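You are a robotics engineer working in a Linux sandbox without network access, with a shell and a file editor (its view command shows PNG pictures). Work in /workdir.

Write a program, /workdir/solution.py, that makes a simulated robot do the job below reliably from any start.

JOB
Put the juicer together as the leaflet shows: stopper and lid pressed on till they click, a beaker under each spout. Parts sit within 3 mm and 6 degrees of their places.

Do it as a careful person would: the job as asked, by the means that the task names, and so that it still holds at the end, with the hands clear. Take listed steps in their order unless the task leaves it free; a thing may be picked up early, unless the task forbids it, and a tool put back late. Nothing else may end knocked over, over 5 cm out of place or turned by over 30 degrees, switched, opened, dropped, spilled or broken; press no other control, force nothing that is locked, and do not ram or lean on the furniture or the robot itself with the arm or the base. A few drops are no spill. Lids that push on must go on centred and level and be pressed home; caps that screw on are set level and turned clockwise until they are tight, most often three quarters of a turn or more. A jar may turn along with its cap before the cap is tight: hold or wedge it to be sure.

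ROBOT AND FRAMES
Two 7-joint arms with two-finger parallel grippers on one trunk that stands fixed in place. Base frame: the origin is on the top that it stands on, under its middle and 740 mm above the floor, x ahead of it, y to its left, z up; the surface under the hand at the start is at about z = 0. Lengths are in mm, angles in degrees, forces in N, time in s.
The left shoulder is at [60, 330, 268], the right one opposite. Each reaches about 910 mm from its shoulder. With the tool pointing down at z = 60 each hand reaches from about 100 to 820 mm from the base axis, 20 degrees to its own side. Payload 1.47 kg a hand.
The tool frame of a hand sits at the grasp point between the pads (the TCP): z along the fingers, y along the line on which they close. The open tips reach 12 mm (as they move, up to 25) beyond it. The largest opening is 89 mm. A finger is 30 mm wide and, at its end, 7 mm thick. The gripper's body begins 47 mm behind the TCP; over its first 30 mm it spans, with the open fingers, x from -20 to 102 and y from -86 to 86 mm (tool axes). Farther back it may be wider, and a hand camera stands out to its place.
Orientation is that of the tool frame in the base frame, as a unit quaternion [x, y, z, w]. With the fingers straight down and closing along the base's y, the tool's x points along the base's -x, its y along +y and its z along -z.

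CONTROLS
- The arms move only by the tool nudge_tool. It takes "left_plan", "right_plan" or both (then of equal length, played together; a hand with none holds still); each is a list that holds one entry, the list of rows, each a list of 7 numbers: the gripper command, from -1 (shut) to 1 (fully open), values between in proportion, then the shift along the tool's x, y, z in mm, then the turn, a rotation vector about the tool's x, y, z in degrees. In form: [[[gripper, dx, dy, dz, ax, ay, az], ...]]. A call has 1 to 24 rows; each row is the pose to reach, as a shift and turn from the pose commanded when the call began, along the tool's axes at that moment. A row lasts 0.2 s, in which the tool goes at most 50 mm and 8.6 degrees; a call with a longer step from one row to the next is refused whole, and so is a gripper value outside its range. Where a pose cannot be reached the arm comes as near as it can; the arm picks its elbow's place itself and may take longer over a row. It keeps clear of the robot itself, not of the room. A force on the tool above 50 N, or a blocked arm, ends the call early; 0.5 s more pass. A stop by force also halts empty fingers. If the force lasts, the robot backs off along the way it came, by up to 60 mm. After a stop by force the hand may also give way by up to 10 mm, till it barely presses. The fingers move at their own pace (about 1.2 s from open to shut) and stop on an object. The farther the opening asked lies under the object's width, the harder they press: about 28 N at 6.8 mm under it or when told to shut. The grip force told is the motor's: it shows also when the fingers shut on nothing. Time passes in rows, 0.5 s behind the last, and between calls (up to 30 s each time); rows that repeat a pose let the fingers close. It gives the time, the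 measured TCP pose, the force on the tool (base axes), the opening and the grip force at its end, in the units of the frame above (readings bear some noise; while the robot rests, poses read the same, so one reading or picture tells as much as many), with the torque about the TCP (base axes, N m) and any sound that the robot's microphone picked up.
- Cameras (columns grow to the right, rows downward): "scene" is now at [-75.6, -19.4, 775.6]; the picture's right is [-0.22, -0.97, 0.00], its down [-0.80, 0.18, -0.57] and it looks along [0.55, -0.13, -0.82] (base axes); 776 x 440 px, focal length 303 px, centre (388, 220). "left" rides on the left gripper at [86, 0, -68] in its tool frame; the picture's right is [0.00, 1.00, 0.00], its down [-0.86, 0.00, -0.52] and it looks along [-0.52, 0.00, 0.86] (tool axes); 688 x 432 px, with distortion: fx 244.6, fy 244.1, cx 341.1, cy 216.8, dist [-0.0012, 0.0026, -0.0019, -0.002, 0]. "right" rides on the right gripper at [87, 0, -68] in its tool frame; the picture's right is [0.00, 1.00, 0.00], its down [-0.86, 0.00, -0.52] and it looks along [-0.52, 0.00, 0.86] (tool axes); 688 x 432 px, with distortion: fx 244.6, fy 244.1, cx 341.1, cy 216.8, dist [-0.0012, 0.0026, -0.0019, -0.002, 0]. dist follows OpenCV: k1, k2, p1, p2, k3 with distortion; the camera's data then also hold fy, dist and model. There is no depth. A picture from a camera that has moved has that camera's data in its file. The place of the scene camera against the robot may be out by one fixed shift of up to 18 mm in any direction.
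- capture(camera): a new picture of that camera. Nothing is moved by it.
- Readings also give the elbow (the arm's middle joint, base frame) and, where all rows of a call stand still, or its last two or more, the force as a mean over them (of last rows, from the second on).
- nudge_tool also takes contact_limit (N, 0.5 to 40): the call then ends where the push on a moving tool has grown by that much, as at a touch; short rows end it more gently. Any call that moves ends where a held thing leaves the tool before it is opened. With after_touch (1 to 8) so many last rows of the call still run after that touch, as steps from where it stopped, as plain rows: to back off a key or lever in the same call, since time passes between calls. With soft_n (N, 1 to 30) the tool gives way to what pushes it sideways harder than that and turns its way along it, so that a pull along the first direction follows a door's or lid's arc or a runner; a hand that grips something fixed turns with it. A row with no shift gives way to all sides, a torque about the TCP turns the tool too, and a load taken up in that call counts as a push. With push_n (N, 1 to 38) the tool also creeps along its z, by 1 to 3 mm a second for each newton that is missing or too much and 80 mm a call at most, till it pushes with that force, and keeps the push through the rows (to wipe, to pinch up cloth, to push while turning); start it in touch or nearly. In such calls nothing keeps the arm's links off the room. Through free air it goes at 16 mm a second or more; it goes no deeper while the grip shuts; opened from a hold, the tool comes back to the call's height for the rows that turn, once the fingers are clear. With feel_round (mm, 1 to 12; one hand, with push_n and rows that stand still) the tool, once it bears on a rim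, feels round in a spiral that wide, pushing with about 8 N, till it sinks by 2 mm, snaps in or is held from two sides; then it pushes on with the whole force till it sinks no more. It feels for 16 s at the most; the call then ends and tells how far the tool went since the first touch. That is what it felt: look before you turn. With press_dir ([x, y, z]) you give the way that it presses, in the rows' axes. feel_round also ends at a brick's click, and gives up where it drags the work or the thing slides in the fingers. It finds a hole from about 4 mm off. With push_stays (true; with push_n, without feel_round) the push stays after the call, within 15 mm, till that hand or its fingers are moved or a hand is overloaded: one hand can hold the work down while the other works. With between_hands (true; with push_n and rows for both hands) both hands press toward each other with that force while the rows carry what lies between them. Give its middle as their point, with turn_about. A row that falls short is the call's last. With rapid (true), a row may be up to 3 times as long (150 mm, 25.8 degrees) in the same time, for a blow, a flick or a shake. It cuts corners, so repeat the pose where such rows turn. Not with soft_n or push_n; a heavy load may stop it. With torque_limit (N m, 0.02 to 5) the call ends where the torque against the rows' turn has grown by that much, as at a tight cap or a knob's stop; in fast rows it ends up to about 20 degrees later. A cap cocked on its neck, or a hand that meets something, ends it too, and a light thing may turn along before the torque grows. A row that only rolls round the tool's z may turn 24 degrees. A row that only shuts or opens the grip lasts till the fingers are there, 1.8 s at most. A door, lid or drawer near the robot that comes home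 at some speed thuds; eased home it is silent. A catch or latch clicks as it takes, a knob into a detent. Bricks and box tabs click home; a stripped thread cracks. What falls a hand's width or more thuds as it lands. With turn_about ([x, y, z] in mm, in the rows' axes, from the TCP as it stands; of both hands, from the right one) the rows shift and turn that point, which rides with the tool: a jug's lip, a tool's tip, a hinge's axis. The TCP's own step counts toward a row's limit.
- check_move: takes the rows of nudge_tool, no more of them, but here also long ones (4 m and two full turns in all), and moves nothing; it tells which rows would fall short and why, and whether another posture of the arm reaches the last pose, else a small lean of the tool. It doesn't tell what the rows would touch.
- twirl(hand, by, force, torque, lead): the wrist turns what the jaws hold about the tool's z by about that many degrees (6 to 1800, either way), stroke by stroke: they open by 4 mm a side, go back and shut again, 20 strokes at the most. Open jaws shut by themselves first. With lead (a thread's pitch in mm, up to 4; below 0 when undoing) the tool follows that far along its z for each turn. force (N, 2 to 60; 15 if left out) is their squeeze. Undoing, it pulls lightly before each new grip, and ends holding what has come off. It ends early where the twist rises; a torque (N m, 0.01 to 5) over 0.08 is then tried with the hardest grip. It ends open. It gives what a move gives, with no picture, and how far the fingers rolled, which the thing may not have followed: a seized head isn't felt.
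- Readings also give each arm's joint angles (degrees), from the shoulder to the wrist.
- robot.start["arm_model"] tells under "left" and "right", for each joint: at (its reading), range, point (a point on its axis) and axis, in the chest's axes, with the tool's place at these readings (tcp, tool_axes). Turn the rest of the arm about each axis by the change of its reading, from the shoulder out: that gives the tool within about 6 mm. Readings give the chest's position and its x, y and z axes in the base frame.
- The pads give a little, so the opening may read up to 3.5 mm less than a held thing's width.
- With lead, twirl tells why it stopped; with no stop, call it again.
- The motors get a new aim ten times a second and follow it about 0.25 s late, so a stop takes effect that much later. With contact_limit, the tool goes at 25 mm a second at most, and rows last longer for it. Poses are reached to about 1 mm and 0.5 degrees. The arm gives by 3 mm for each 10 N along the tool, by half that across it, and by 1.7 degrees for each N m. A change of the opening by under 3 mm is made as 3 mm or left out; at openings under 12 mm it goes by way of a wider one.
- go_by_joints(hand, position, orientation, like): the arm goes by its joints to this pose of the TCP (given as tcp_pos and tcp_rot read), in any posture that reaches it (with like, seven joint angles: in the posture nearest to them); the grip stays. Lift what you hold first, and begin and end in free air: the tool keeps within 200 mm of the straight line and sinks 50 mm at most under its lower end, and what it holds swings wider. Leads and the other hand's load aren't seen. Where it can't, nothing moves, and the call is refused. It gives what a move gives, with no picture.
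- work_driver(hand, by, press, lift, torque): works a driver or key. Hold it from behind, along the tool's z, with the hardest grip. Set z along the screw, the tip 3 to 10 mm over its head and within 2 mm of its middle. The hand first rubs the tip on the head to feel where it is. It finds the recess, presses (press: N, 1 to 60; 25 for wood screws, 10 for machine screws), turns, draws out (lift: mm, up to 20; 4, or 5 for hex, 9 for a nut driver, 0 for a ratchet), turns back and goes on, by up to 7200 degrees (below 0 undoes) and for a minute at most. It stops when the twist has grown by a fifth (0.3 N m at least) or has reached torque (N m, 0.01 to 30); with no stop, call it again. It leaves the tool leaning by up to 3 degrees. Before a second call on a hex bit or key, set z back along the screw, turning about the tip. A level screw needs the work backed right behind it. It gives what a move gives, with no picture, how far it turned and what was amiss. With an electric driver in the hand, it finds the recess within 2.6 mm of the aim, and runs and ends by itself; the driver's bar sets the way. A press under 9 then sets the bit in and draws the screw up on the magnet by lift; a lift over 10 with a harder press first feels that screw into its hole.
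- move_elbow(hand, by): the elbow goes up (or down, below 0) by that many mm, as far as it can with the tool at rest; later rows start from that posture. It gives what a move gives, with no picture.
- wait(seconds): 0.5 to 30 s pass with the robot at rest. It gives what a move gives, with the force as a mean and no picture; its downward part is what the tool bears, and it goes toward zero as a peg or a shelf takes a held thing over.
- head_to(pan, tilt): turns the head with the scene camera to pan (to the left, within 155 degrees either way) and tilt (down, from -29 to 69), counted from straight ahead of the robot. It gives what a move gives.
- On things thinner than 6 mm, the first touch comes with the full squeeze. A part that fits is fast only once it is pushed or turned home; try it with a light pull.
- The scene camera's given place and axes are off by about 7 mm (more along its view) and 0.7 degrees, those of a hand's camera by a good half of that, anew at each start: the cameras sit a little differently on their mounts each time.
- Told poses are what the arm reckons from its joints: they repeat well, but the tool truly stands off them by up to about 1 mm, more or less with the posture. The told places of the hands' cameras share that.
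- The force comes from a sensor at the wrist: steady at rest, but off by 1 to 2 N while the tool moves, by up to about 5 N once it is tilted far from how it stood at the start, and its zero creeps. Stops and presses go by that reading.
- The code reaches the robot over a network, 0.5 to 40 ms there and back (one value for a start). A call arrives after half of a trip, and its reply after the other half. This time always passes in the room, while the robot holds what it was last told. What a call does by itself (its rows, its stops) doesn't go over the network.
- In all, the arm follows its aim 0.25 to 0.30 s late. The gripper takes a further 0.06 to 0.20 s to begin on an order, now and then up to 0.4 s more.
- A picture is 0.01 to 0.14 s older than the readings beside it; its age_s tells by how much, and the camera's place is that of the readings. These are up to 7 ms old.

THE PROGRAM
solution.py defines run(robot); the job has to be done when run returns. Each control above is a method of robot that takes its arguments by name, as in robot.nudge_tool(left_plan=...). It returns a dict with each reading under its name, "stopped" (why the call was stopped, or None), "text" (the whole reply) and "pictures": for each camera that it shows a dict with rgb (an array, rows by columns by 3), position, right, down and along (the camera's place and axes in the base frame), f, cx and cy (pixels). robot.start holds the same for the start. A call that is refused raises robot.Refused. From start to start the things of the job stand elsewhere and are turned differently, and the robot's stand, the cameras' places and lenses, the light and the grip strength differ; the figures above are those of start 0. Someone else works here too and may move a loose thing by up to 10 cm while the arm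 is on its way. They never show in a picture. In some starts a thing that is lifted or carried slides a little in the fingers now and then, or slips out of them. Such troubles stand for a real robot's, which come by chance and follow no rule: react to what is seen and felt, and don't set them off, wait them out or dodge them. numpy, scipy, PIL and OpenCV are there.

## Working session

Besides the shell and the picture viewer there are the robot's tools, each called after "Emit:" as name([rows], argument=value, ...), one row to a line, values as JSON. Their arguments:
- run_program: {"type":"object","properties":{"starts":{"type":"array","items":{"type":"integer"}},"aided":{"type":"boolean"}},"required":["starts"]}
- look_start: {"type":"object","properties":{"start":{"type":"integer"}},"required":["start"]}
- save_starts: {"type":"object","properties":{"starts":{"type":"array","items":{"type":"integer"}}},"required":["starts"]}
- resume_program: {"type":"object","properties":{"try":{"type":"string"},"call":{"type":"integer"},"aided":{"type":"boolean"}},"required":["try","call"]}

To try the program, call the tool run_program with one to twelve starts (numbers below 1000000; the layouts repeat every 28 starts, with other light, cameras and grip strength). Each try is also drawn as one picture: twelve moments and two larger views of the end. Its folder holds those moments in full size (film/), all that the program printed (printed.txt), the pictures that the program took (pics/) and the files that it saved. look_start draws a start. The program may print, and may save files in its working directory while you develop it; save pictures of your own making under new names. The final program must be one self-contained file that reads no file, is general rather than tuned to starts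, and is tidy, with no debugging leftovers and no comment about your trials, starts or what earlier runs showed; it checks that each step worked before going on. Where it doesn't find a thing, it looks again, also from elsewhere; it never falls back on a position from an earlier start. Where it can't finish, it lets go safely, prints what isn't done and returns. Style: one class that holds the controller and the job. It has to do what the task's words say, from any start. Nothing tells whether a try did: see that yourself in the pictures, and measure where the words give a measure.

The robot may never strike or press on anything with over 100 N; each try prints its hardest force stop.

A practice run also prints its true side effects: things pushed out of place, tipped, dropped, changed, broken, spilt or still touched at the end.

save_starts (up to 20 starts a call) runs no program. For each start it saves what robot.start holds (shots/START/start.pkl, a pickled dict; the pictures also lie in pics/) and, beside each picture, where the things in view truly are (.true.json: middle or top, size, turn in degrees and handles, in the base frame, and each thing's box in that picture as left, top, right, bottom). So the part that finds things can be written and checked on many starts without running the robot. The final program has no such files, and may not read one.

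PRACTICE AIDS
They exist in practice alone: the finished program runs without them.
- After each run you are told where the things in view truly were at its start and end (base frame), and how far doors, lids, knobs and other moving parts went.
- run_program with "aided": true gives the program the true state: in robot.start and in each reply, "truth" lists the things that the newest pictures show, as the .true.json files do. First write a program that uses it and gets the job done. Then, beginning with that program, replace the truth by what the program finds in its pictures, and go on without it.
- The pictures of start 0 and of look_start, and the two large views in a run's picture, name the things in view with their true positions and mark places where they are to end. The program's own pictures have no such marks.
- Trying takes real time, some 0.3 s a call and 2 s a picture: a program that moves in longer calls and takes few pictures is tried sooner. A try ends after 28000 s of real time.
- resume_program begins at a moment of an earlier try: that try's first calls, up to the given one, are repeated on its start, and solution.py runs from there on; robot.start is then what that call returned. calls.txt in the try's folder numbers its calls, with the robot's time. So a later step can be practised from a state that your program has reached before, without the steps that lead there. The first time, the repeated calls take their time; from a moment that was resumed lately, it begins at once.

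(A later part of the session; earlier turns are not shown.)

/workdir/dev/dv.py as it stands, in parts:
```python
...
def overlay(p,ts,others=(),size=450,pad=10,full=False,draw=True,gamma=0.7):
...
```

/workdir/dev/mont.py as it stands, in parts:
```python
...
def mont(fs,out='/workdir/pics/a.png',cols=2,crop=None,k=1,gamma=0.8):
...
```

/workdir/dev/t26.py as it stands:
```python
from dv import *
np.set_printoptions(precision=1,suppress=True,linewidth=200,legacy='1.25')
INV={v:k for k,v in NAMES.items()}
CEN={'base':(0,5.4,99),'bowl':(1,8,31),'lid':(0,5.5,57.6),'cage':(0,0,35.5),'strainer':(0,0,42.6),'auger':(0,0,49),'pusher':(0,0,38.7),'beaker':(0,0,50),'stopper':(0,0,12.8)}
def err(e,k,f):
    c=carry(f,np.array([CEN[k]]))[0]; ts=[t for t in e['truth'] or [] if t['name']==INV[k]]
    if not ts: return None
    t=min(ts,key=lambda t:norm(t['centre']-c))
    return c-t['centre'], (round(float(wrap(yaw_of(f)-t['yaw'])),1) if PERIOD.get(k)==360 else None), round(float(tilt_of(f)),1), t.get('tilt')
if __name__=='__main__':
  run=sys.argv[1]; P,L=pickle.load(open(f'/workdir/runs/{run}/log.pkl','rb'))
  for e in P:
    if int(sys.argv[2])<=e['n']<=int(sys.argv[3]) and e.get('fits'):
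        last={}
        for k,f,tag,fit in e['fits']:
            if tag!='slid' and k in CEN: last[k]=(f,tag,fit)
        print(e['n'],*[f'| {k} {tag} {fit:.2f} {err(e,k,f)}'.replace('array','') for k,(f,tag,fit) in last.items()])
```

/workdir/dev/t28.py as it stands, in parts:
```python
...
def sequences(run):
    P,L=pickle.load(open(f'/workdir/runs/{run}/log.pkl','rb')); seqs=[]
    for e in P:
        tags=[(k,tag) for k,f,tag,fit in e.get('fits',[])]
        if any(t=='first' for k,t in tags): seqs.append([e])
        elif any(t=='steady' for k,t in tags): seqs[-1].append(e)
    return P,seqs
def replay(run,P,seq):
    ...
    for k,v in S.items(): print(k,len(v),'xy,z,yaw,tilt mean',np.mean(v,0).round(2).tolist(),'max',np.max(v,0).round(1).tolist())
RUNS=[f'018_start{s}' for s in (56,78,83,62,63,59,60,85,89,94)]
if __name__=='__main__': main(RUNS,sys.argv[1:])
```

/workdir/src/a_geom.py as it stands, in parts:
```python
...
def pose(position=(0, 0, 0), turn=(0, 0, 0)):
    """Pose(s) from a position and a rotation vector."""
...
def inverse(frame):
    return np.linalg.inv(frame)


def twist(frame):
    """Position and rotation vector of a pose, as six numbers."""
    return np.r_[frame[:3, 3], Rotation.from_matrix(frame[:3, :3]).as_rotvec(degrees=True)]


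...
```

```bash
cd /workdir/dev; cat > t29.py <<'E'
from t28 import *
ims=[]
class D1:
    def held(j,p,exp,tag,f):
        h=j.held; print(p.name,tag,round(f,2),twist(inverse(exp@h.pinch)@h.seen.pose@h.pinch))
        if tag!='steady' or f>0.7: p.name+=tag; ims.append(overlay(p,[h.seen],[],400,25,gamma=0.55)); p.name=p.name[:-len(tag)]
dv.D=D1
for a in sys.argv[1:]:
    s,n,m=a.split(':'); run='018_start'+s; P,seqs=sequences(run); seq=[q for q in seqs if q[0]['n']==int(n)][0]
    print(replay(run,P,seq[:int(m)])[1][-1])
mont(ims[:8],cols=4,gamma=1)
E
OMP_NUM_THREADS=1 python3 t29.py 94:239:4 62:39:3 | cut -c1-200
```

```text
start94 [239] first 0.71 [ 0.2  0.1  0.5  0.3 -0.2  0. ]
start94 [243] steady 0.85 [-0.   0.1 -0.1  0.1  0.1 -0. ]
start94 [248] steady 0.43 [-0.2  0.  -0.2 -0.1  0.2 -0. ]
start94 [248] SLID 0.9 [-5.6  0.3 -2.6 -1.9 -6.9 -0.2]
start94 [250] steady 0.85 [-0.1 -0.  -0.2 -0.2  0.1  0. ]
(250, (array([-2.1,  1.2,  0.1]), None, 2.7, 4), 0)
start62 [39] first 0.92 [-0.   0.1 -0.1  0.1 -0.4  1. ]
start62 [43] steady 0.89 [-0.2 -0.4 -0.   1.4 -0.2  0.2]
start62 [47] steady 0.76 [-0.9  0.1 -0.2  0.2  0.1 -0.1]
(47, (array([-2.1, -1.4,  0.5]), 0.1, 0.4, 1), 0)
```

View /workdir/pics/a.png

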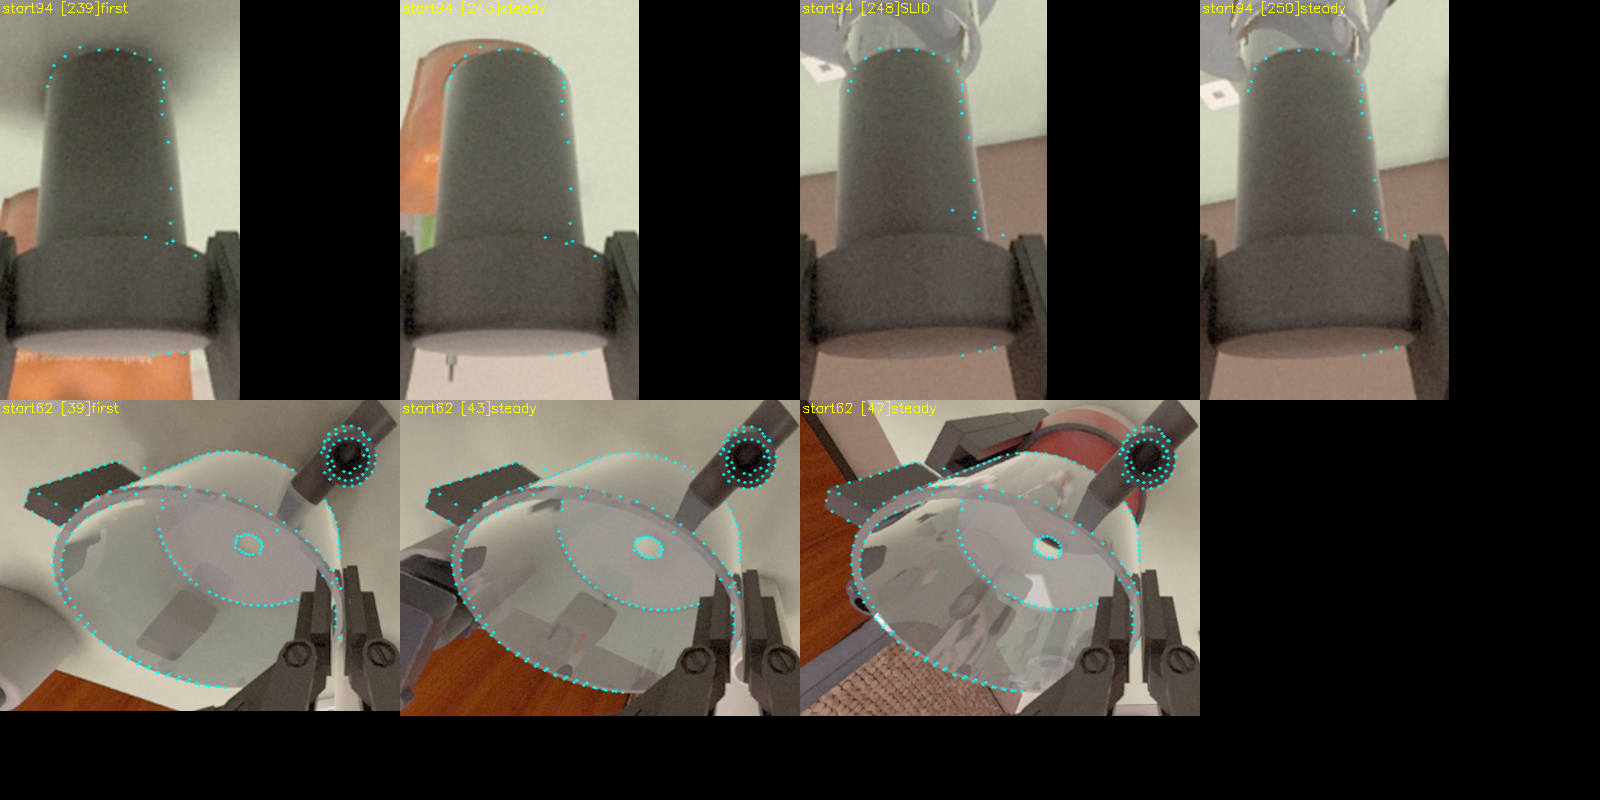

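```bash
cd /workdir; wc -l src/*.py; ls runs | tail -15; cat dev/lg.sh; cat dev/build.py
```

```text
    82 src/a_geom.py
   372 src/b_model.py
   524 src/c_vis.py
   968 src/d_job.py
  1946 total
016_start81
016_start83
017_start24
018_start56
018_start59
018_start60
018_start62
018_start63
018_start64
018_start78
018_start83
018_start85
018_start89
018_start94
018_start96
#!/bin/bash
# lg.sh run from to : compact log
awk -v a=$2 -v b=$3 '{n=substr($1,2)+0} n>=a && n<=b' runs/$1/dbg.txt | grep -v "  press\|   stop \|slid 0\|  base \[" | sed -e 's/  */ /g; s/-0\. /0 /g; s/-0\.\]/0]/g; s/ 0\. / 0 /g; s/ 0\. / 0 /g' | cut -c1-${4:-150}
import sys,glob,re
s=''.join(open(f).read() for f in sorted(glob.glob('/workdir/src/[a-e]_*.py')))
if 'final' in sys.argv: s=''.join(l for l in s.splitlines(True) if not l.rstrip().endswith('#D'))
else: s+='\n'+open('/workdir/dev/dbg.py').read()+'\n'+'\n'.join(sys.argv[1:])+'\n'
s=re.sub(r'\n{4,}','\n\n\n',s)
open('/workdir/solution.py','w').write(s); compile(s,'solution.py','exec'); print(len(s.splitlines()),'lines')
```

```bash
cd /workdir; cat src/a_geom.py src/b_model.py
```

```text
"""Puts the juicer together as its leaflet shows.

The hand cameras find the parts by their colours and outlines. Every part is looked at again before it is
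taken, in the hand, and in its seat. Grasps are chosen by reach and by the room round the hand.
Lengths are in mm, angles in degrees, and poses are 4 x 4 matrices in the base frame.
"""
from contextlib import suppress
from functools import lru_cache
from itertools import product
from types import SimpleNamespace as Record

import cv2
import numpy as np
from scipy import linalg, ndimage
from scipy.spatial.transform import Rotation


# ---------------------------------------------------------------- poses

def pose(position=(0, 0, 0), turn=(0, 0, 0)):
    """Pose(s) from a position and a rotation vector."""
    position, turn = np.broadcast_arrays(np.asarray(position, float), np.asarray(turn, float))
    result = np.zeros(position.shape[:-1] + (4, 4))
    result[..., :3, :3] = Rotation.from_rotvec(turn.reshape(-1, 3), degrees=True).as_matrix().reshape(
        turn.shape + (3,))
    result[..., :3, 3] = position
    result[..., 3, 3] = 1
    return result


def upright(x=0, y=0, z=0, yaw=0):
    x, y, z, yaw = np.broadcast_arrays(x, y, z, yaw)
    return pose(np.stack([x, y, z], -1), np.stack([0 * yaw, 0 * yaw, yaw], -1))


def raised(frame, height):
    return upright(z=height) @ frame


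def inverse(frame):
    return np.linalg.inv(frame)


def twist(frame):
    """Position and rotation vector of a pose, as six numbers."""
    return np.r_[frame[:3, 3], Rotation.from_matrix(frame[:3, :3]).as_rotvec(degrees=True)]


def carry(frame, points):
    """Points given in a frame (or in each of several), seen from outside."""
    return points @ np.swapaxes(frame[..., :3, :3], -1, -2) + frame[..., None, :3, 3]


def level_axes(frame, point):
    """The base's axes at a point, seen from a frame."""
    return inverse(frame) @ pose(point)


def yaw_of(frame):
    return np.degrees(np.arctan2(frame[..., 1, 0], frame[..., 0, 0]))


def tilt_of(frame):
    return np.degrees(np.arccos(np.clip(frame[2, 2], -1, 1)))


def wrap(angle, period=360):
    return (angle + period / 2) % period - period / 2


def norm(vectors):
    return np.linalg.norm(vectors, axis=-1)


def circle(radius, z, x=0, y=0, count=36):
    angle = np.linspace(0, 2 * np.pi, count, endpoint=False)
    return np.c_[x + radius * np.cos(angle), y + radius * np.sin(angle), np.full(count, z)]


def corners(box):
    return np.array([[x, y, z] for x in box[0:2] for y in box[2:4] for z in box[4:6]], float)


# ---------------------------------------------------------------- the parts

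def shape(lathes, boxes=(), spots=(), lines=()):
    """A part as turned profiles (x, y, [(radius, height), ...]), boxes and coloured spots."""
    walls = [(x, y, *a, *b) for x, y, profile in lathes for a, b in zip(profile, profile[1:])]
    rings = [(x, y, *point) for x, y, profile in lathes for point in dict.fromkeys(profile) if point[0]]
    lines = list(lines) + [(c[i], c[i | bit]) for c in map(corners, boxes)
                           for i in range(8) for bit in (1, 2, 4) if not i & bit]
    return Record(walls=walls, rings=rings, lines=lines, boxes=list(boxes), spots=list(spots))


def streak(start, end, count):
    return np.linspace(start, end, count)


# A part's frame stands under its axis. The tower of the base, the key of the bowl and the tab of the lid
# lie along +y, the juice spout along +x and the wipers of the cage along x.
SHAPES = {
    'base': shape([(0, 0, [(73, 0), (74, 82), (65.5, 118), (65.5, 126), (61.5, 126), (58.6, 118), (0, 118)]),
                   (0, 0, [(6.6, 118), (6.6, 148), (0, 148)])],
                  [(-17, 17, 66, 87.7, 118, 198), (-15, 15, 74, 86, 20, 118)],
                  [('red', circle(35, 119, count=16)), ('dark', streak((-12, 83, 199), (12, 83, 199), 8))]),
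    'bowl': shape([(0, 0, [(8.3, 4), (54.4, 4), (56.4, 62), (59.5, 62), (57.8, 0)]),
                   (87, 0, [(10.5, 27), (10.5, 40.2), (7.8, 40.2), (7.8, 27)])],
                  [(-4.5, 4.5, 59.4, 75.3, 8, 54.7), (-105, -59.4, -15, 15, 9, 31)],
                  [('dark', streak((-70, 0, 32), (-100, 0, 32), 6)), ('dark', streak((0, 65, 55), (0, 71, 55), 3)),
                   ('dark', streak((66, 0, 28), (102, 0, 28), 6)), ('glass', circle(30, 5, count=12))]),
    'stopper': shape([(0, 0, [(0, 0), (6, 0), (6.5, 10), (10.9, 10), (10.8, 25.5), (0, 25.5)])],
                     spots=[('orange', circle(6, 26, count=8)), ('orange', circle(11.2, 18, count=8))]),
    'cage': shape([(0, 0, [(53.4, 55), (53.6, 71), (50.3, 71), (49.3, 55)]),
                   (0, 0, [(51.5, 0), (53, 8.7), (46.9, 8.7), (46.7, 0)])],
                  spots=[('white', circle(52, 71.1, count=24))]
                  + [('orange', streak((x, 0, 14), (x, 0, 50), 12)) for x in (-50, 50)],
                  lines=[carry(upright(yaw=yaw), np.array([(50, y, 12), (50, y, 52)]))
                         for yaw in range(0, 360, 60) for y in (-3.5, 3.5)]),
    'strainer': shape([(0, 0, [(31.2, 0), (47.6, 65.8), (47.7, 85), (43.8, 85), (44, 65.8), (29.3, 0)])],
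                      spots=[('brown', circle(45.7, 85.1))]),
    'auger': shape([(0, 0, [(23.4, 0), (36, 52), (8.9, 72), (9, 96.5), (0, 98)])],
                   spots=[('dark', circle(24, 62, count=16))]),
    'lid': shape([(0, 0, [(64.5, 0), (60.1, 52.6), (0, 52.6)]),
                  (0, -28, [(23.1, 52.6), (23.2, 115), (20.7, 115)])],
                 [(-4.5, 4.5, 64, 75.6, 4, 22)],
                 [('red', streak((0, 67, 22.1), (0, 73, 22.1), 4)), ('glass', circle(45, 53, count=12))]),
    'pusher': shape([(0, 0, [(18.1, 0), (19.4, 60), (24.8, 60), (24.5, 77.3), (0, 77.3)])],
                    spots=[('dark', circle(r, z, count=12)) for r, z in ((20, 78), (25, 68), (19.5, 25))]),
    'beaker': shape([(0, 0, [(25.6, 0), (28.6, 100), (25.8, 100), (23, 4), (0, 4)])],
                    spots=[('white', circle(27.2, 100.1))]),
    'holder': shape([], [(-22.5, 22.5, -22.5, 22.5, 0, 16)], [('white', circle(16, 16.1, count=12))]),
    'leaflet': shape([], [(0, 1, -210, 210, 0, 301)]),
}

# The outline of the wide open fingers in the tool's frame, by which a hand camera is set true.
SHAPES['fingers'] = shape([], lines=[np.multiply(line, (1, side, 1)) for side in (-1, 1) for line in (
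    [(-14.5, 44.5, 8), (-14.5, 44.5, -23)], [(-12, 44.5, 10.2), (12, 44.5, 10.2)], [(15, 52, 10), (15, 52, -3)],
    [(15, 52.8, -7), (15, 52.8, -26)], [(-15, 48, -28.4), (-15, 51, -28.4)])])

# The circle by which a part is first spotted: its height and radius, and a colour and the radius it shows at.
MARKS = {
    'base': (126, 65, 'red', 35), 'bowl': (4, 54.4, 'glass', 30), 'stopper': (25.5, 10.8, 'orange', 6),
    'cage': (71, 52, 'white', 52), 'strainer': (85, 45.7, 'brown', 45.7), 'auger': (52, 36, 'dark', 24),
    'lid': (52.6, 60, 'glass', 45), 'pusher': (77.3, 24.5, 'dark', 16), 'beaker': (100, 27.2, 'white', 27.2),
    'holder': (16, 24, 'white', 16),
}

# What a hand has to keep clear of: tubes (x, y, inner and outer radius, z from, to) and boxes.
SOLIDS = {
    'base': ([(0, 0, 0, 74, 0, 92), (0, 0, 0, 71, 92, 108), (0, 0, 0, 67, 108, 126), (0, 0, 0, 7, 126, 148)],
             [(-17, 17, 66, 88, 20, 198), (-20, 20, -79, -70, 25, 60)]),
    'bowl': ([(0, 0, 55.5, 59.5, 0, 62), (0, 0, 0, 58, 0, 4), (87, 0, 0, 10.5, 27, 40)],
             [(-4.5, 4.5, 59, 75.5, 8, 55), (-105, -59, -15, 15, 9, 31), (59, 107, -9.5, 9.5, 8.5, 27.5)]),
    'stopper': ([(0, 0, 0, 11, 0, 26)], []),
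    'cage': ([(0, 0, 49.5, 53.6, 0, 71)], []),
    'strainer': ([(0, 0, 43.8, 47.7, 50, 85), (0, 0, 0, 43, 0, 50)], []),
    'auger': ([(0, 0, 0, 9, 70, 98), (0, 0, 0, 24, 60, 70), (0, 0, 0, 37, 0, 60)], []),
    'lid': ([(0, -28, 0, 23.2, 52, 115), (0, 0, 0, 63, 0, 52.6)], [(-4.5, 4.5, 60, 76, 0, 22)]),
    'pusher': ([(0, 0, 0, 25, 60, 78), (0, 0, 0, 19.5, 0, 60)], []),
    'beaker': ([(0, 0, 25.6, 28.6, 0, 100)], []),
    'holder': ([], [(-22.5, 22.5, -22.5, 22.5, 0, 16)]),
    'leaflet': ([], [(-4, 170, -212, 212, -3, 305)]),
    'column': ([(0, 0, 0, 64, 0, 20), (0, 0, 0, 50, 20, 210)], []),
    'post': ([(0, 0, 0, 47, 0, 105), (0, 0, 0, 26, 105, 800)], []),
}

# How a part is taken: the middle of the grip, how deep the tips go, the radii of pinches at a rim (0 is a grip
# across), the width between the pads, the openings to come and to leave with, and the leans either way.
GRIPS = {
    'bowl': Record(at=(0, 0, 52), depth=20, radii=(-56.7, 56.7), width=5.5, come=24, leave=17, leans=(0, 15)),
    'stopper': Record(at=(0, 0, 19), depth=13, radii=(0,), width=21.5, come=40, leave=31, leans=(0, 15, 30, 45)),
    'cage': Record(at=(0, 0, 63), depth=16, radii=(-50.7, 50.7), width=6, come=22, leave=16, leans=(0, 10)),
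    'strainer': Record(at=(0, 0, 77), depth=16, radii=(-44.4, 44.4), width=6, come=22, leave=16, leans=(0, 8)),
    'auger': Record(at=(0, 0, 88), depth=19, radii=(0,), width=18, come=38, leave=30, leans=(0, 15, 30, 45, 65, 85)),
    'lid': Record(at=(0, -28, 100), depth=30, radii=(0,), width=47, come=68, leave=60, leans=(0, 15, 30, 45, 65)),
    'pusher': Record(at=(0, 0, 69), depth=26, radii=(0,), width=49, come=68, leave=62, leans=(0, 15, 30, 45, 65)),
    'beaker': Record(at=(0, 0, 87), depth=26, radii=(0,), width=56, come=74, leave=68, leans=(0, 15, 30, 45, 60, 75)),
}

STEEP_LEANS = (30, 45, 60, 75, 90)              # for a part that has fallen over

# How a part that has fallen over can lie: two points (radius, height) of its outline that touch the table.
LYING = {
    'stopper': [((10.9, 10), (10.8, 25.5)), ((10.8, 25.5), (0, 25.5))],
    'cage': [((53, 9), (53.6, 71))],
    'strainer': [((31.2, 0), (47.6, 65.8))],
    'auger': [((23.4, 0), (37, 50)), ((37, 50), (9, 96))],
    'pusher': [((18.1, 0), (24.8, 60)), ((24.5, 77.3), (0, 77.3))],
    'beaker': [((25.6, 0), (28.6, 100))],
}

# How a round thing is pushed with the corners of both finger tips: the opening and where they touch.
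PUSHES = {'beaker': Record(opening=28, behind=26.2, height=50), 'base': Record(opening=50, behind=72.3, height=55)}
PUSH_LEANS = np.array([-50, -40, -30, -20, -10, -3, 3, 12, 25, 40, 55, 70])
SHOVE = 44                                      # how far a thing may be pushed out of the way

# The leaflet's steps: the part, what it sits on and where, and from how high above that it goes down.
STEPS = (
    ('bowl', 'base', (0, 0, 118), 97), ('stopper', 'bowl', (87, 0, 30), 45), ('cage', 'bowl', (0, 0, 5), 80),
    ('strainer', 'bowl', (0, 0, 5.3), 92), ('auger', 'base', (0, 0, 123), 105), ('lid', 'bowl', (0, 0, 57.5), 63),
    ('pusher', 'lid', (0, -28, 54.5), 78), ('beaker', 'base', (112.7, 0, 0), 90),
    ('beaker', 'base', (-112.7, 0, 0), 90),
)
LEANING = pose((0, 0, 4), (0, 30, 0))           # a leaflet's sheet, from the middle of its lower edge
MIDDLE = (340, 0)                               # where both hands reach well
PICK_RISE = 90                                  # from how high a hand comes down on a part
TRIES = ((0, 0), (0, 0), (1.5, 0), (-1.5, 0), (0, 1.5), (0, -1.5))      # shifts to try if a part does not go in
SHOWS = 0.42                                    # the fit from which a part counts as seen
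SURVEY = ((450, 90, -90), (450, 380, -90), (450, 690, -90), (330, 720, 90), (330, 400, 90), (330, 60, 90))
SNAP_TRAVEL = {'stopper': 3, 'lid': 3}          # how far above home a part may rest before it clicks
LET_DOWN = {'cage': 4, 'strainer': 4}           # how far above home a part is let go, as the fingers get no lower

# The map of the table: its cells, and the height taken for what cannot be seen past.
GROUND = np.s_[-150:800:10, -1250:1000:10]
CLUTTER_TOP = 280

# After what turn about its axis a part looks the same again; the others are round.
PERIOD = {'base': 360, 'bowl': 360, 'lid': 360, 'cage': 180, 'holder': 90}

# Limits of log brightness, log red over green and log blue over green, all against the table's.
COLOURS = {
    'table': ((-0.9, 0.35), (-0.05, 0.045), (-0.07, 0.04)),
    'white': ((-0.45, 1), (0.025, 0.2), (0.035, 0.2)),
    'glass': ((-0.9, -0.25), (-0.03, 0.11), (0.055, 0.22)),
    'dark': ((-4, -0.75), (-0.04, 0.3), (-0.06, 0.3)),
    'red': ((-4, -0.6), (0.42, 3), (-0.2, 0.3)),
    'orange': ((-1.4, 0.1), (0.36, 1.2), (-3, -0.22)),
    'brown': ((-1.4, -0.35), (0.13, 0.42), (-0.55, -0.06)),
}

# How far off a pose may be: three shifts and three turns.
JITTER = (0.4, 0.4, 0.4, 0.06, 0.06, 0.06)      # a told camera pose, from picture to picture
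MOUNT = (5, 5, 5, 0.4, 0.4, 0.4)                # a camera on its mount
FINGERS = (0.2, 0.2, 0.4, 0.1, 0.1, 0.1)        # the open fingers in the tool's frame
STANDING = (10, 10, 0.01, 0.01, 0.01, 10)       # a part on the table
KNOWN = (1, 1, 0.01, 0.01, 0.01, 0.5)           # a part that was measured before
BUILT = (1, 1, 0.01, 0.01, 0.01, 0.12)          # the juicer, measured many times
RIDING = (0.6, 0.6, 0.01, 0.01, 0.01, 0.6)      # one of its parts against the others
SEATED = (2, 2, 2, 1.5, 1.5, 3)                 # a part that was just let go
GRIPPED = (0.8, 0.5, 0.8, 0.7, 0.8, 1)          # a part in the fingers, about the middle of the grip
SLID = (4, 0.6, 4, 1.5, 5, 4)                   # the same after it has slid
SWUNG = (6, 0.6, 6, 2, 25, 8)                   # and after it has swung round
MOVED = (45, 45, 0.01, 0.01, 0.01, 15)          # the juicer after someone has moved it
ASKEW = (8, 8, 10, 10, 10, 10)                  # a part that fell onto its seat

HANDS = {'right': -1, 'left': 1}                # and the side that each is on
OTHER = {'right': 'left', 'left': 'right'}
HEADINGS = np.arange(0, 360, 15)
WIDE = 89                                       # the largest opening
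CAMERA = np.array([[86, 0, -68]])               # in the tool's frame
WRIST = 247                                     # behind the TCP
JOINT_MARGINS = np.array([5, 5, 5, 4, 20, 6, 22])
JOINT_LEVERS = np.array([10, 10, 6, 8, 5, 6, 2.5])      # mm of the hand's way for each degree
LINK_RADII = np.array([56] * 2 + [54] * 3 + [68] + [52] * 2 + [44] * 3 + [52] + [50, 45, 42])
ROOMY = 12                                      # with less room than this, a hand feels its way
UNFIT = 100                                     # the cost of what cannot be done

# How a part is pressed home with the finger tips: the opening, the height of its top and the hand's headings.
PRESSES = {'stopper': (0, 25.5, HEADINGS), 'lid': (54, 52.6, np.array([-100, -90, -80, 80, 90, 100]))}


@lru_cache(maxsize=None)
def part_points(kind):
    """Points round the outside of a part."""
    tubes, boxes = SOLIDS[kind]
    return np.vstack([circle(outer, z, x, y, 16) for x, y, _, outer, z0, z1 in tubes for z in np.linspace(z0, z1, 3)]
                     + [corners(box) for box in boxes])


def middle(kind, frame):
    """The point half way up a part's axis."""
    return frame[..., :3, 3] + frame[..., :3, 2] * part_points(kind)[:, 2].max() / 2


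def on_table(kind, frame):
    return middle(kind, frame)[2] < 100


def beaker_places(base):
    return base @ pose([offset for kind, _, offset, _ in STEPS if kind == 'beaker'])


def lying_poses(kind):
    """The poses in which a part can lie on the table with its middle over the origin."""
    for (r0, z0), (r1, z1) in LYING.get(kind, ()):
        frame = pose(turn=(0, np.degrees(np.arctan2(z1 - z0, r1 - r0)), 0))
        yield upright(-middle(kind, frame)[0], 0, -frame[2, :3] @ (r0, 0, z0)) @ frame


def distance(points, kind, frame, far=100):
    """Distance of points from a part, up to a limit; below zero inside."""
    tubes, boxes = SOLIDS[kind]
    local = (points - frame[:3, 3]) @ frame[:3, :3]
    near = ((local > part_points(kind).min(0) - far) & (local < part_points(kind).max(0) + far)).all(-1)
    x, y, z = local[near].T.astype(np.float32)
    gaps = [[np.maximum(np.hypot(x - cx, y - cy) - outer, inner - np.hypot(x - cx, y - cy) if inner else -99),
             np.maximum(z0 - z, z - z1)] for cx, cy, inner, outer, z0, z1 in tubes]
    gaps += [[np.maximum(low - v, v - high) for v, low, high in zip((x, y, z), box[::2], box[1::2])] for box in boxes]
    result = np.full(near.shape, float(far))
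    result[near] = np.min([np.sqrt(sum(np.maximum(g, 0) ** 2 for g in gap)) + np.minimum(np.max(gap, 0), 0)
                           for gap in gaps], 0)
    return result


# ---------------------------------------------------------------- the hand

def tip_reach(gap):
    """How far the finger tips stand beyond the TCP."""
    return 55 * np.sqrt(1 - ((gap / 2 - 9) / 55) ** 2) - 30


def finger_boxes(gap, tip=None):
    half, tip = gap / 2, tip or tip_reach(gap)
    right = [(half, half + 8, tip - 17, tip), (half, half + 10, tip - 40, tip - 17),
             (half, half + 26, tip - 62, tip - 40), (half, half + 44, tip - 85, tip - 62)]
    return [(-15, 15, *sorted((side * a, side * b)), z0, z1) for a, b, z0, z1 in right for side in (-1, 1)]


def box_points(box, spacing):
    """Points all over a box's faces."""
    axes = [np.linspace(low, high, int(np.ceil((high - low) / spacing)) + 1) for low, high in zip(box[::2], box[1::2])]
    points = np.stack(np.meshgrid(*axes), -1).reshape(-1, 3)
    return points[((points == box[::2]) | (points == box[1::2])).any(1)]


def hand_points(gap, tip=None, spacing=15):
    """Points all over the fingers, the gripper's body, the camera and its bracket, in the tool's frame."""
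    housing = [(-22, 22, -54, 54, -75, -46), (-38, 38, -50, 50, -150, -75), (-60, -38, -19, 19, -118, -75),
               (76, 112, -23, 23, -100, -60), (38, 100, -20, 20, -150, -100)]
    return np.vstack([box_points(box, spacing) for box in finger_boxes(gap, tip)]
                     + [box_points(box, 1.3 * spacing) for box in housing])


def tool_pose(position, heading, lean=0):
    """The tool pointing down with its camera looking along a heading; a lean above zero lifts the camera."""
    lean = np.multiply.outer(lean, (0, 1, 0))
    return pose(position) @ upright(yaw=heading) @ pose(turn=lean) @ pose(turn=(0, 180, 0))


def grasps(part):
    """A part's grasps, by lean and radius and then by heading.

    Each has the tool and the grip's middle in the part's frame, and a cost. The lid's tab should be in view.
    """
    grip, lying = GRIPS[part.kind], tilt_of(part.pose) > 20
    leans = sorted({side * lean for lean in grip.leans + STEEP_LEANS * int(lying) for side in (-1, 1)})
    lean, radius, heading = (table.ravel() for table in np.meshgrid(leans, grip.radii, HEADINGS, indexing='ij'))
    pinches = pose(grip.at) @ upright(yaw=heading) @ upright(y=radius)
    tools = pinches @ tool_pose((0, 0, 0), 0, lean) @ upright(z=grip.depth / 2 - tip_reach(grip.width))
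    if part.kind == 'stopper':
        tools = raised(tools, 5 * (abs(lean) > 40)) @ upright(z=-2 * (abs(lean) > 40))
    costs = (lean / 30) ** 2 + 2.5 * (1 + np.sin(np.radians(heading))) * (part.kind == 'lid')
    return Record(tools=tools, pinches=pinches, leans=lean, costs=costs)


def ways_out(tools, pinches, depth, rise):
    """Ways from grips to where the hand hovers, each as six shifts of which the fourth is clear of the place.

    They begin along the part's axis, back along the tool, and to either side.
    """
    lift = np.array([0, 0, 6.0])
    clear = lift + np.stack([pinches[:, :3, 2] * (depth + 12), tools[:, :3, 2] * -45,
                             pinches[:, :3, 0] * 55, pinches[:, :3, 0] * -55])
    hover = np.maximum(clear + lift, [-np.inf, -np.inf, rise])
    return np.stack([0 * clear, 0 * clear + lift, (lift + clear) / 2, clear, (clear + hover) / 2, hover], 2)


def pushes(kind, end, headings, lengths):
    """Pushes of a round thing along headings, each with all leans: its poses before and after, and the tool's after."""
    push, frames = PUSHES[kind], upright(*end[:2, 3], 0, headings)[:, None]
    starts = frames @ upright(x=-np.reshape(lengths, (-1, 1))) @ inverse(frames) @ end
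    side = np.sign(PUSH_LEANS)
    tools = (frames @ upright(-push.behind, 0, push.height) @ tool_pose((0, 0, 0), 90 + 90 * side, PUSH_LEANS)
             @ upright(-12 * side, 0, 3 - tip_reach(push.opening)))
    return np.repeat(starts[:, 0], len(side), 0), np.tile(end, (tools[..., 0, 0].size, 1, 1)), np.vstack(tools)


# ---------------------------------------------------------------- the arms

def read_arm(start, hand):
    model = start['arm_model'][hand]
    chest = pose(start['chest position'])
    chest[:3, :3] = np.transpose(start['chest axes'])
    tool = pose(model['tcp'])
    tool[:3, :3] = Rotation.from_matrix(np.transpose(model['tool_axes'])).as_matrix()
    axes = np.array(model['axis']) @ chest[:3, :3].T
    arm = Record(at=np.array(model['at']), limits=np.array(model['range']), tool=chest @ tool,
                 points=carry(chest, np.array(model['point'])), axes=axes / norm(axes)[:, None])
    arm.foot = upright(*arm.points[0, :2])
    arm.parking = tool_pose((250, HANDS[hand] * 740, 420), HANDS[hand] * 150)
    arm.waiting = link_spheres(arm, solve(arm, arm.parking[None])[0])[0]
    return arm


def forward(arm, joints):
    """For rows of joint angles: the tool's pose, and a point and the axis of each joint."""
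    frame, points, axes = np.tile(np.eye(4), (len(joints), 1, 1)), [], []
    for point, axis, angle in zip(arm.points, arm.axes, (joints - arm.at).T):
        points.append(carry(frame, point[None])[:, 0])
        axes.append(frame[:, :3, :3] @ axis)
        frame = frame @ pose(point, angle[:, None] * axis) @ pose(-point)
    return frame @ arm.tool, np.stack(points, 1), np.stack(axes, 1)


def solve(arm, targets):
    """Joint angles that reach tool poses with the elbow straight up, and by how much they miss."""
    wrist = targets[:, :3, 3] - WRIST * targets[:, :3, 2] - arm.points[0]
    bearing = np.degrees(np.arctan2(wrist[:, 1], wrist[:, 0]))
    heading = np.degrees(np.arctan2(targets[:, 1, 1], targets[:, 0, 1])) - 90
    joints = np.tile([0, 0, 0, 100, 0, 80, 0.], (len(targets), 1))
    sense = np.sign(arm.axes[0, 2])
    joints[:, 0], joints[:, 6] = sense * bearing, wrap(sense * (bearing - heading) + 180)
    free = [0, 1, 3, 4, 5, 6]
    for _ in range(16):
        tool, points, axes = forward(arm, joints)
        turn = Rotation.from_matrix(targets[:, :3, :3] @ np.swapaxes(tool[:, :3, :3], 1, 2)).as_rotvec()
        error = np.c_[targets[:, :3, 3] - tool[:, :3, 3], 200 * turn]
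        effect = np.concatenate([np.cross(axes, tool[:, None, :3, 3] - points), 200 * axes], 2)[:, free]
        step = np.degrees(np.linalg.solve(effect @ np.swapaxes(effect, 1, 2) + 100 * np.eye(6),
                                          effect @ error[..., None])[..., 0])
        joints[:, free] += step / np.maximum(1, abs(step).max(1) / 25)[:, None]
    joints[:, 6] = wrap(joints[:, 6])
    return joints, norm(error)


def strain(arm, joints, miss):
    """A cost for postures that are stretched, out of reach or near a joint's end."""
    room = np.minimum(joints - arm.limits[:, 0], arm.limits[:, 1] - joints) - JOINT_MARGINS
    stretch = np.maximum(1 - joints[:, 3] / 70, 0)
    return UNFIT * ((miss > 1) | (room < 0).any(1)) + 3 * (np.maximum(1 - room / 15, 0) ** 2).sum(1) + 6 * stretch


def postures_round(arm, tool):
    """Joint angles that put the tool above and beside a pose, drawn into the arm's reach."""
    shifts = np.vstack([np.outer([50, 110, 180, 260], (0, 0, 1)), circle(60, 30, count=6), circle(110, 140, count=6)])
    tools = pose(shifts) @ tool
    wrist = tools[:, :3, 3] - WRIST * tools[:, :3, 2] - arm.points[0]
    out, most = norm(wrist[:, :2]), np.sqrt(np.maximum(680 ** 2 - wrist[:, 2] ** 2, 9e4))
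    tools[:, :2, 3] += wrist[:, :2] * (np.clip(out, 260, most) / out - 1)[:, None]
    joints, miss = solve(arm, tools)
    within = ((joints > arm.limits[:, 0] + 2) & (joints < arm.limits[:, 1] - 2)).all(1)
    return joints[within & (miss < 1) & (tools[:, 2, 3] < 520)]


def link_spheres(arm, joints):
    """Centres of the spheres, of LINK_RADII, that stand for an arm from shoulder to flange."""
    tool, points, axes = forward(arm, joints)
    shoulder, upper, elbow, wrist = points[:, 1], points[:, 2], points[:, 3], points[:, 4]
    centres = [shoulder + side * axes[:, 1] for side in (-40, 40)]
    centres += [shoulder + share * (upper - shoulder) for share in (0.3, 0.55, 0.8)] + [elbow]
    centres += [wrist - back * axes[:, 4] for back in (300, 240, 180, 120, 60, 0)]
    centres += [tool[:, :3, 3] - back * tool[:, :3, 2] for back in (WRIST, 205, 165)]
    return np.stack(centres, 1)
```

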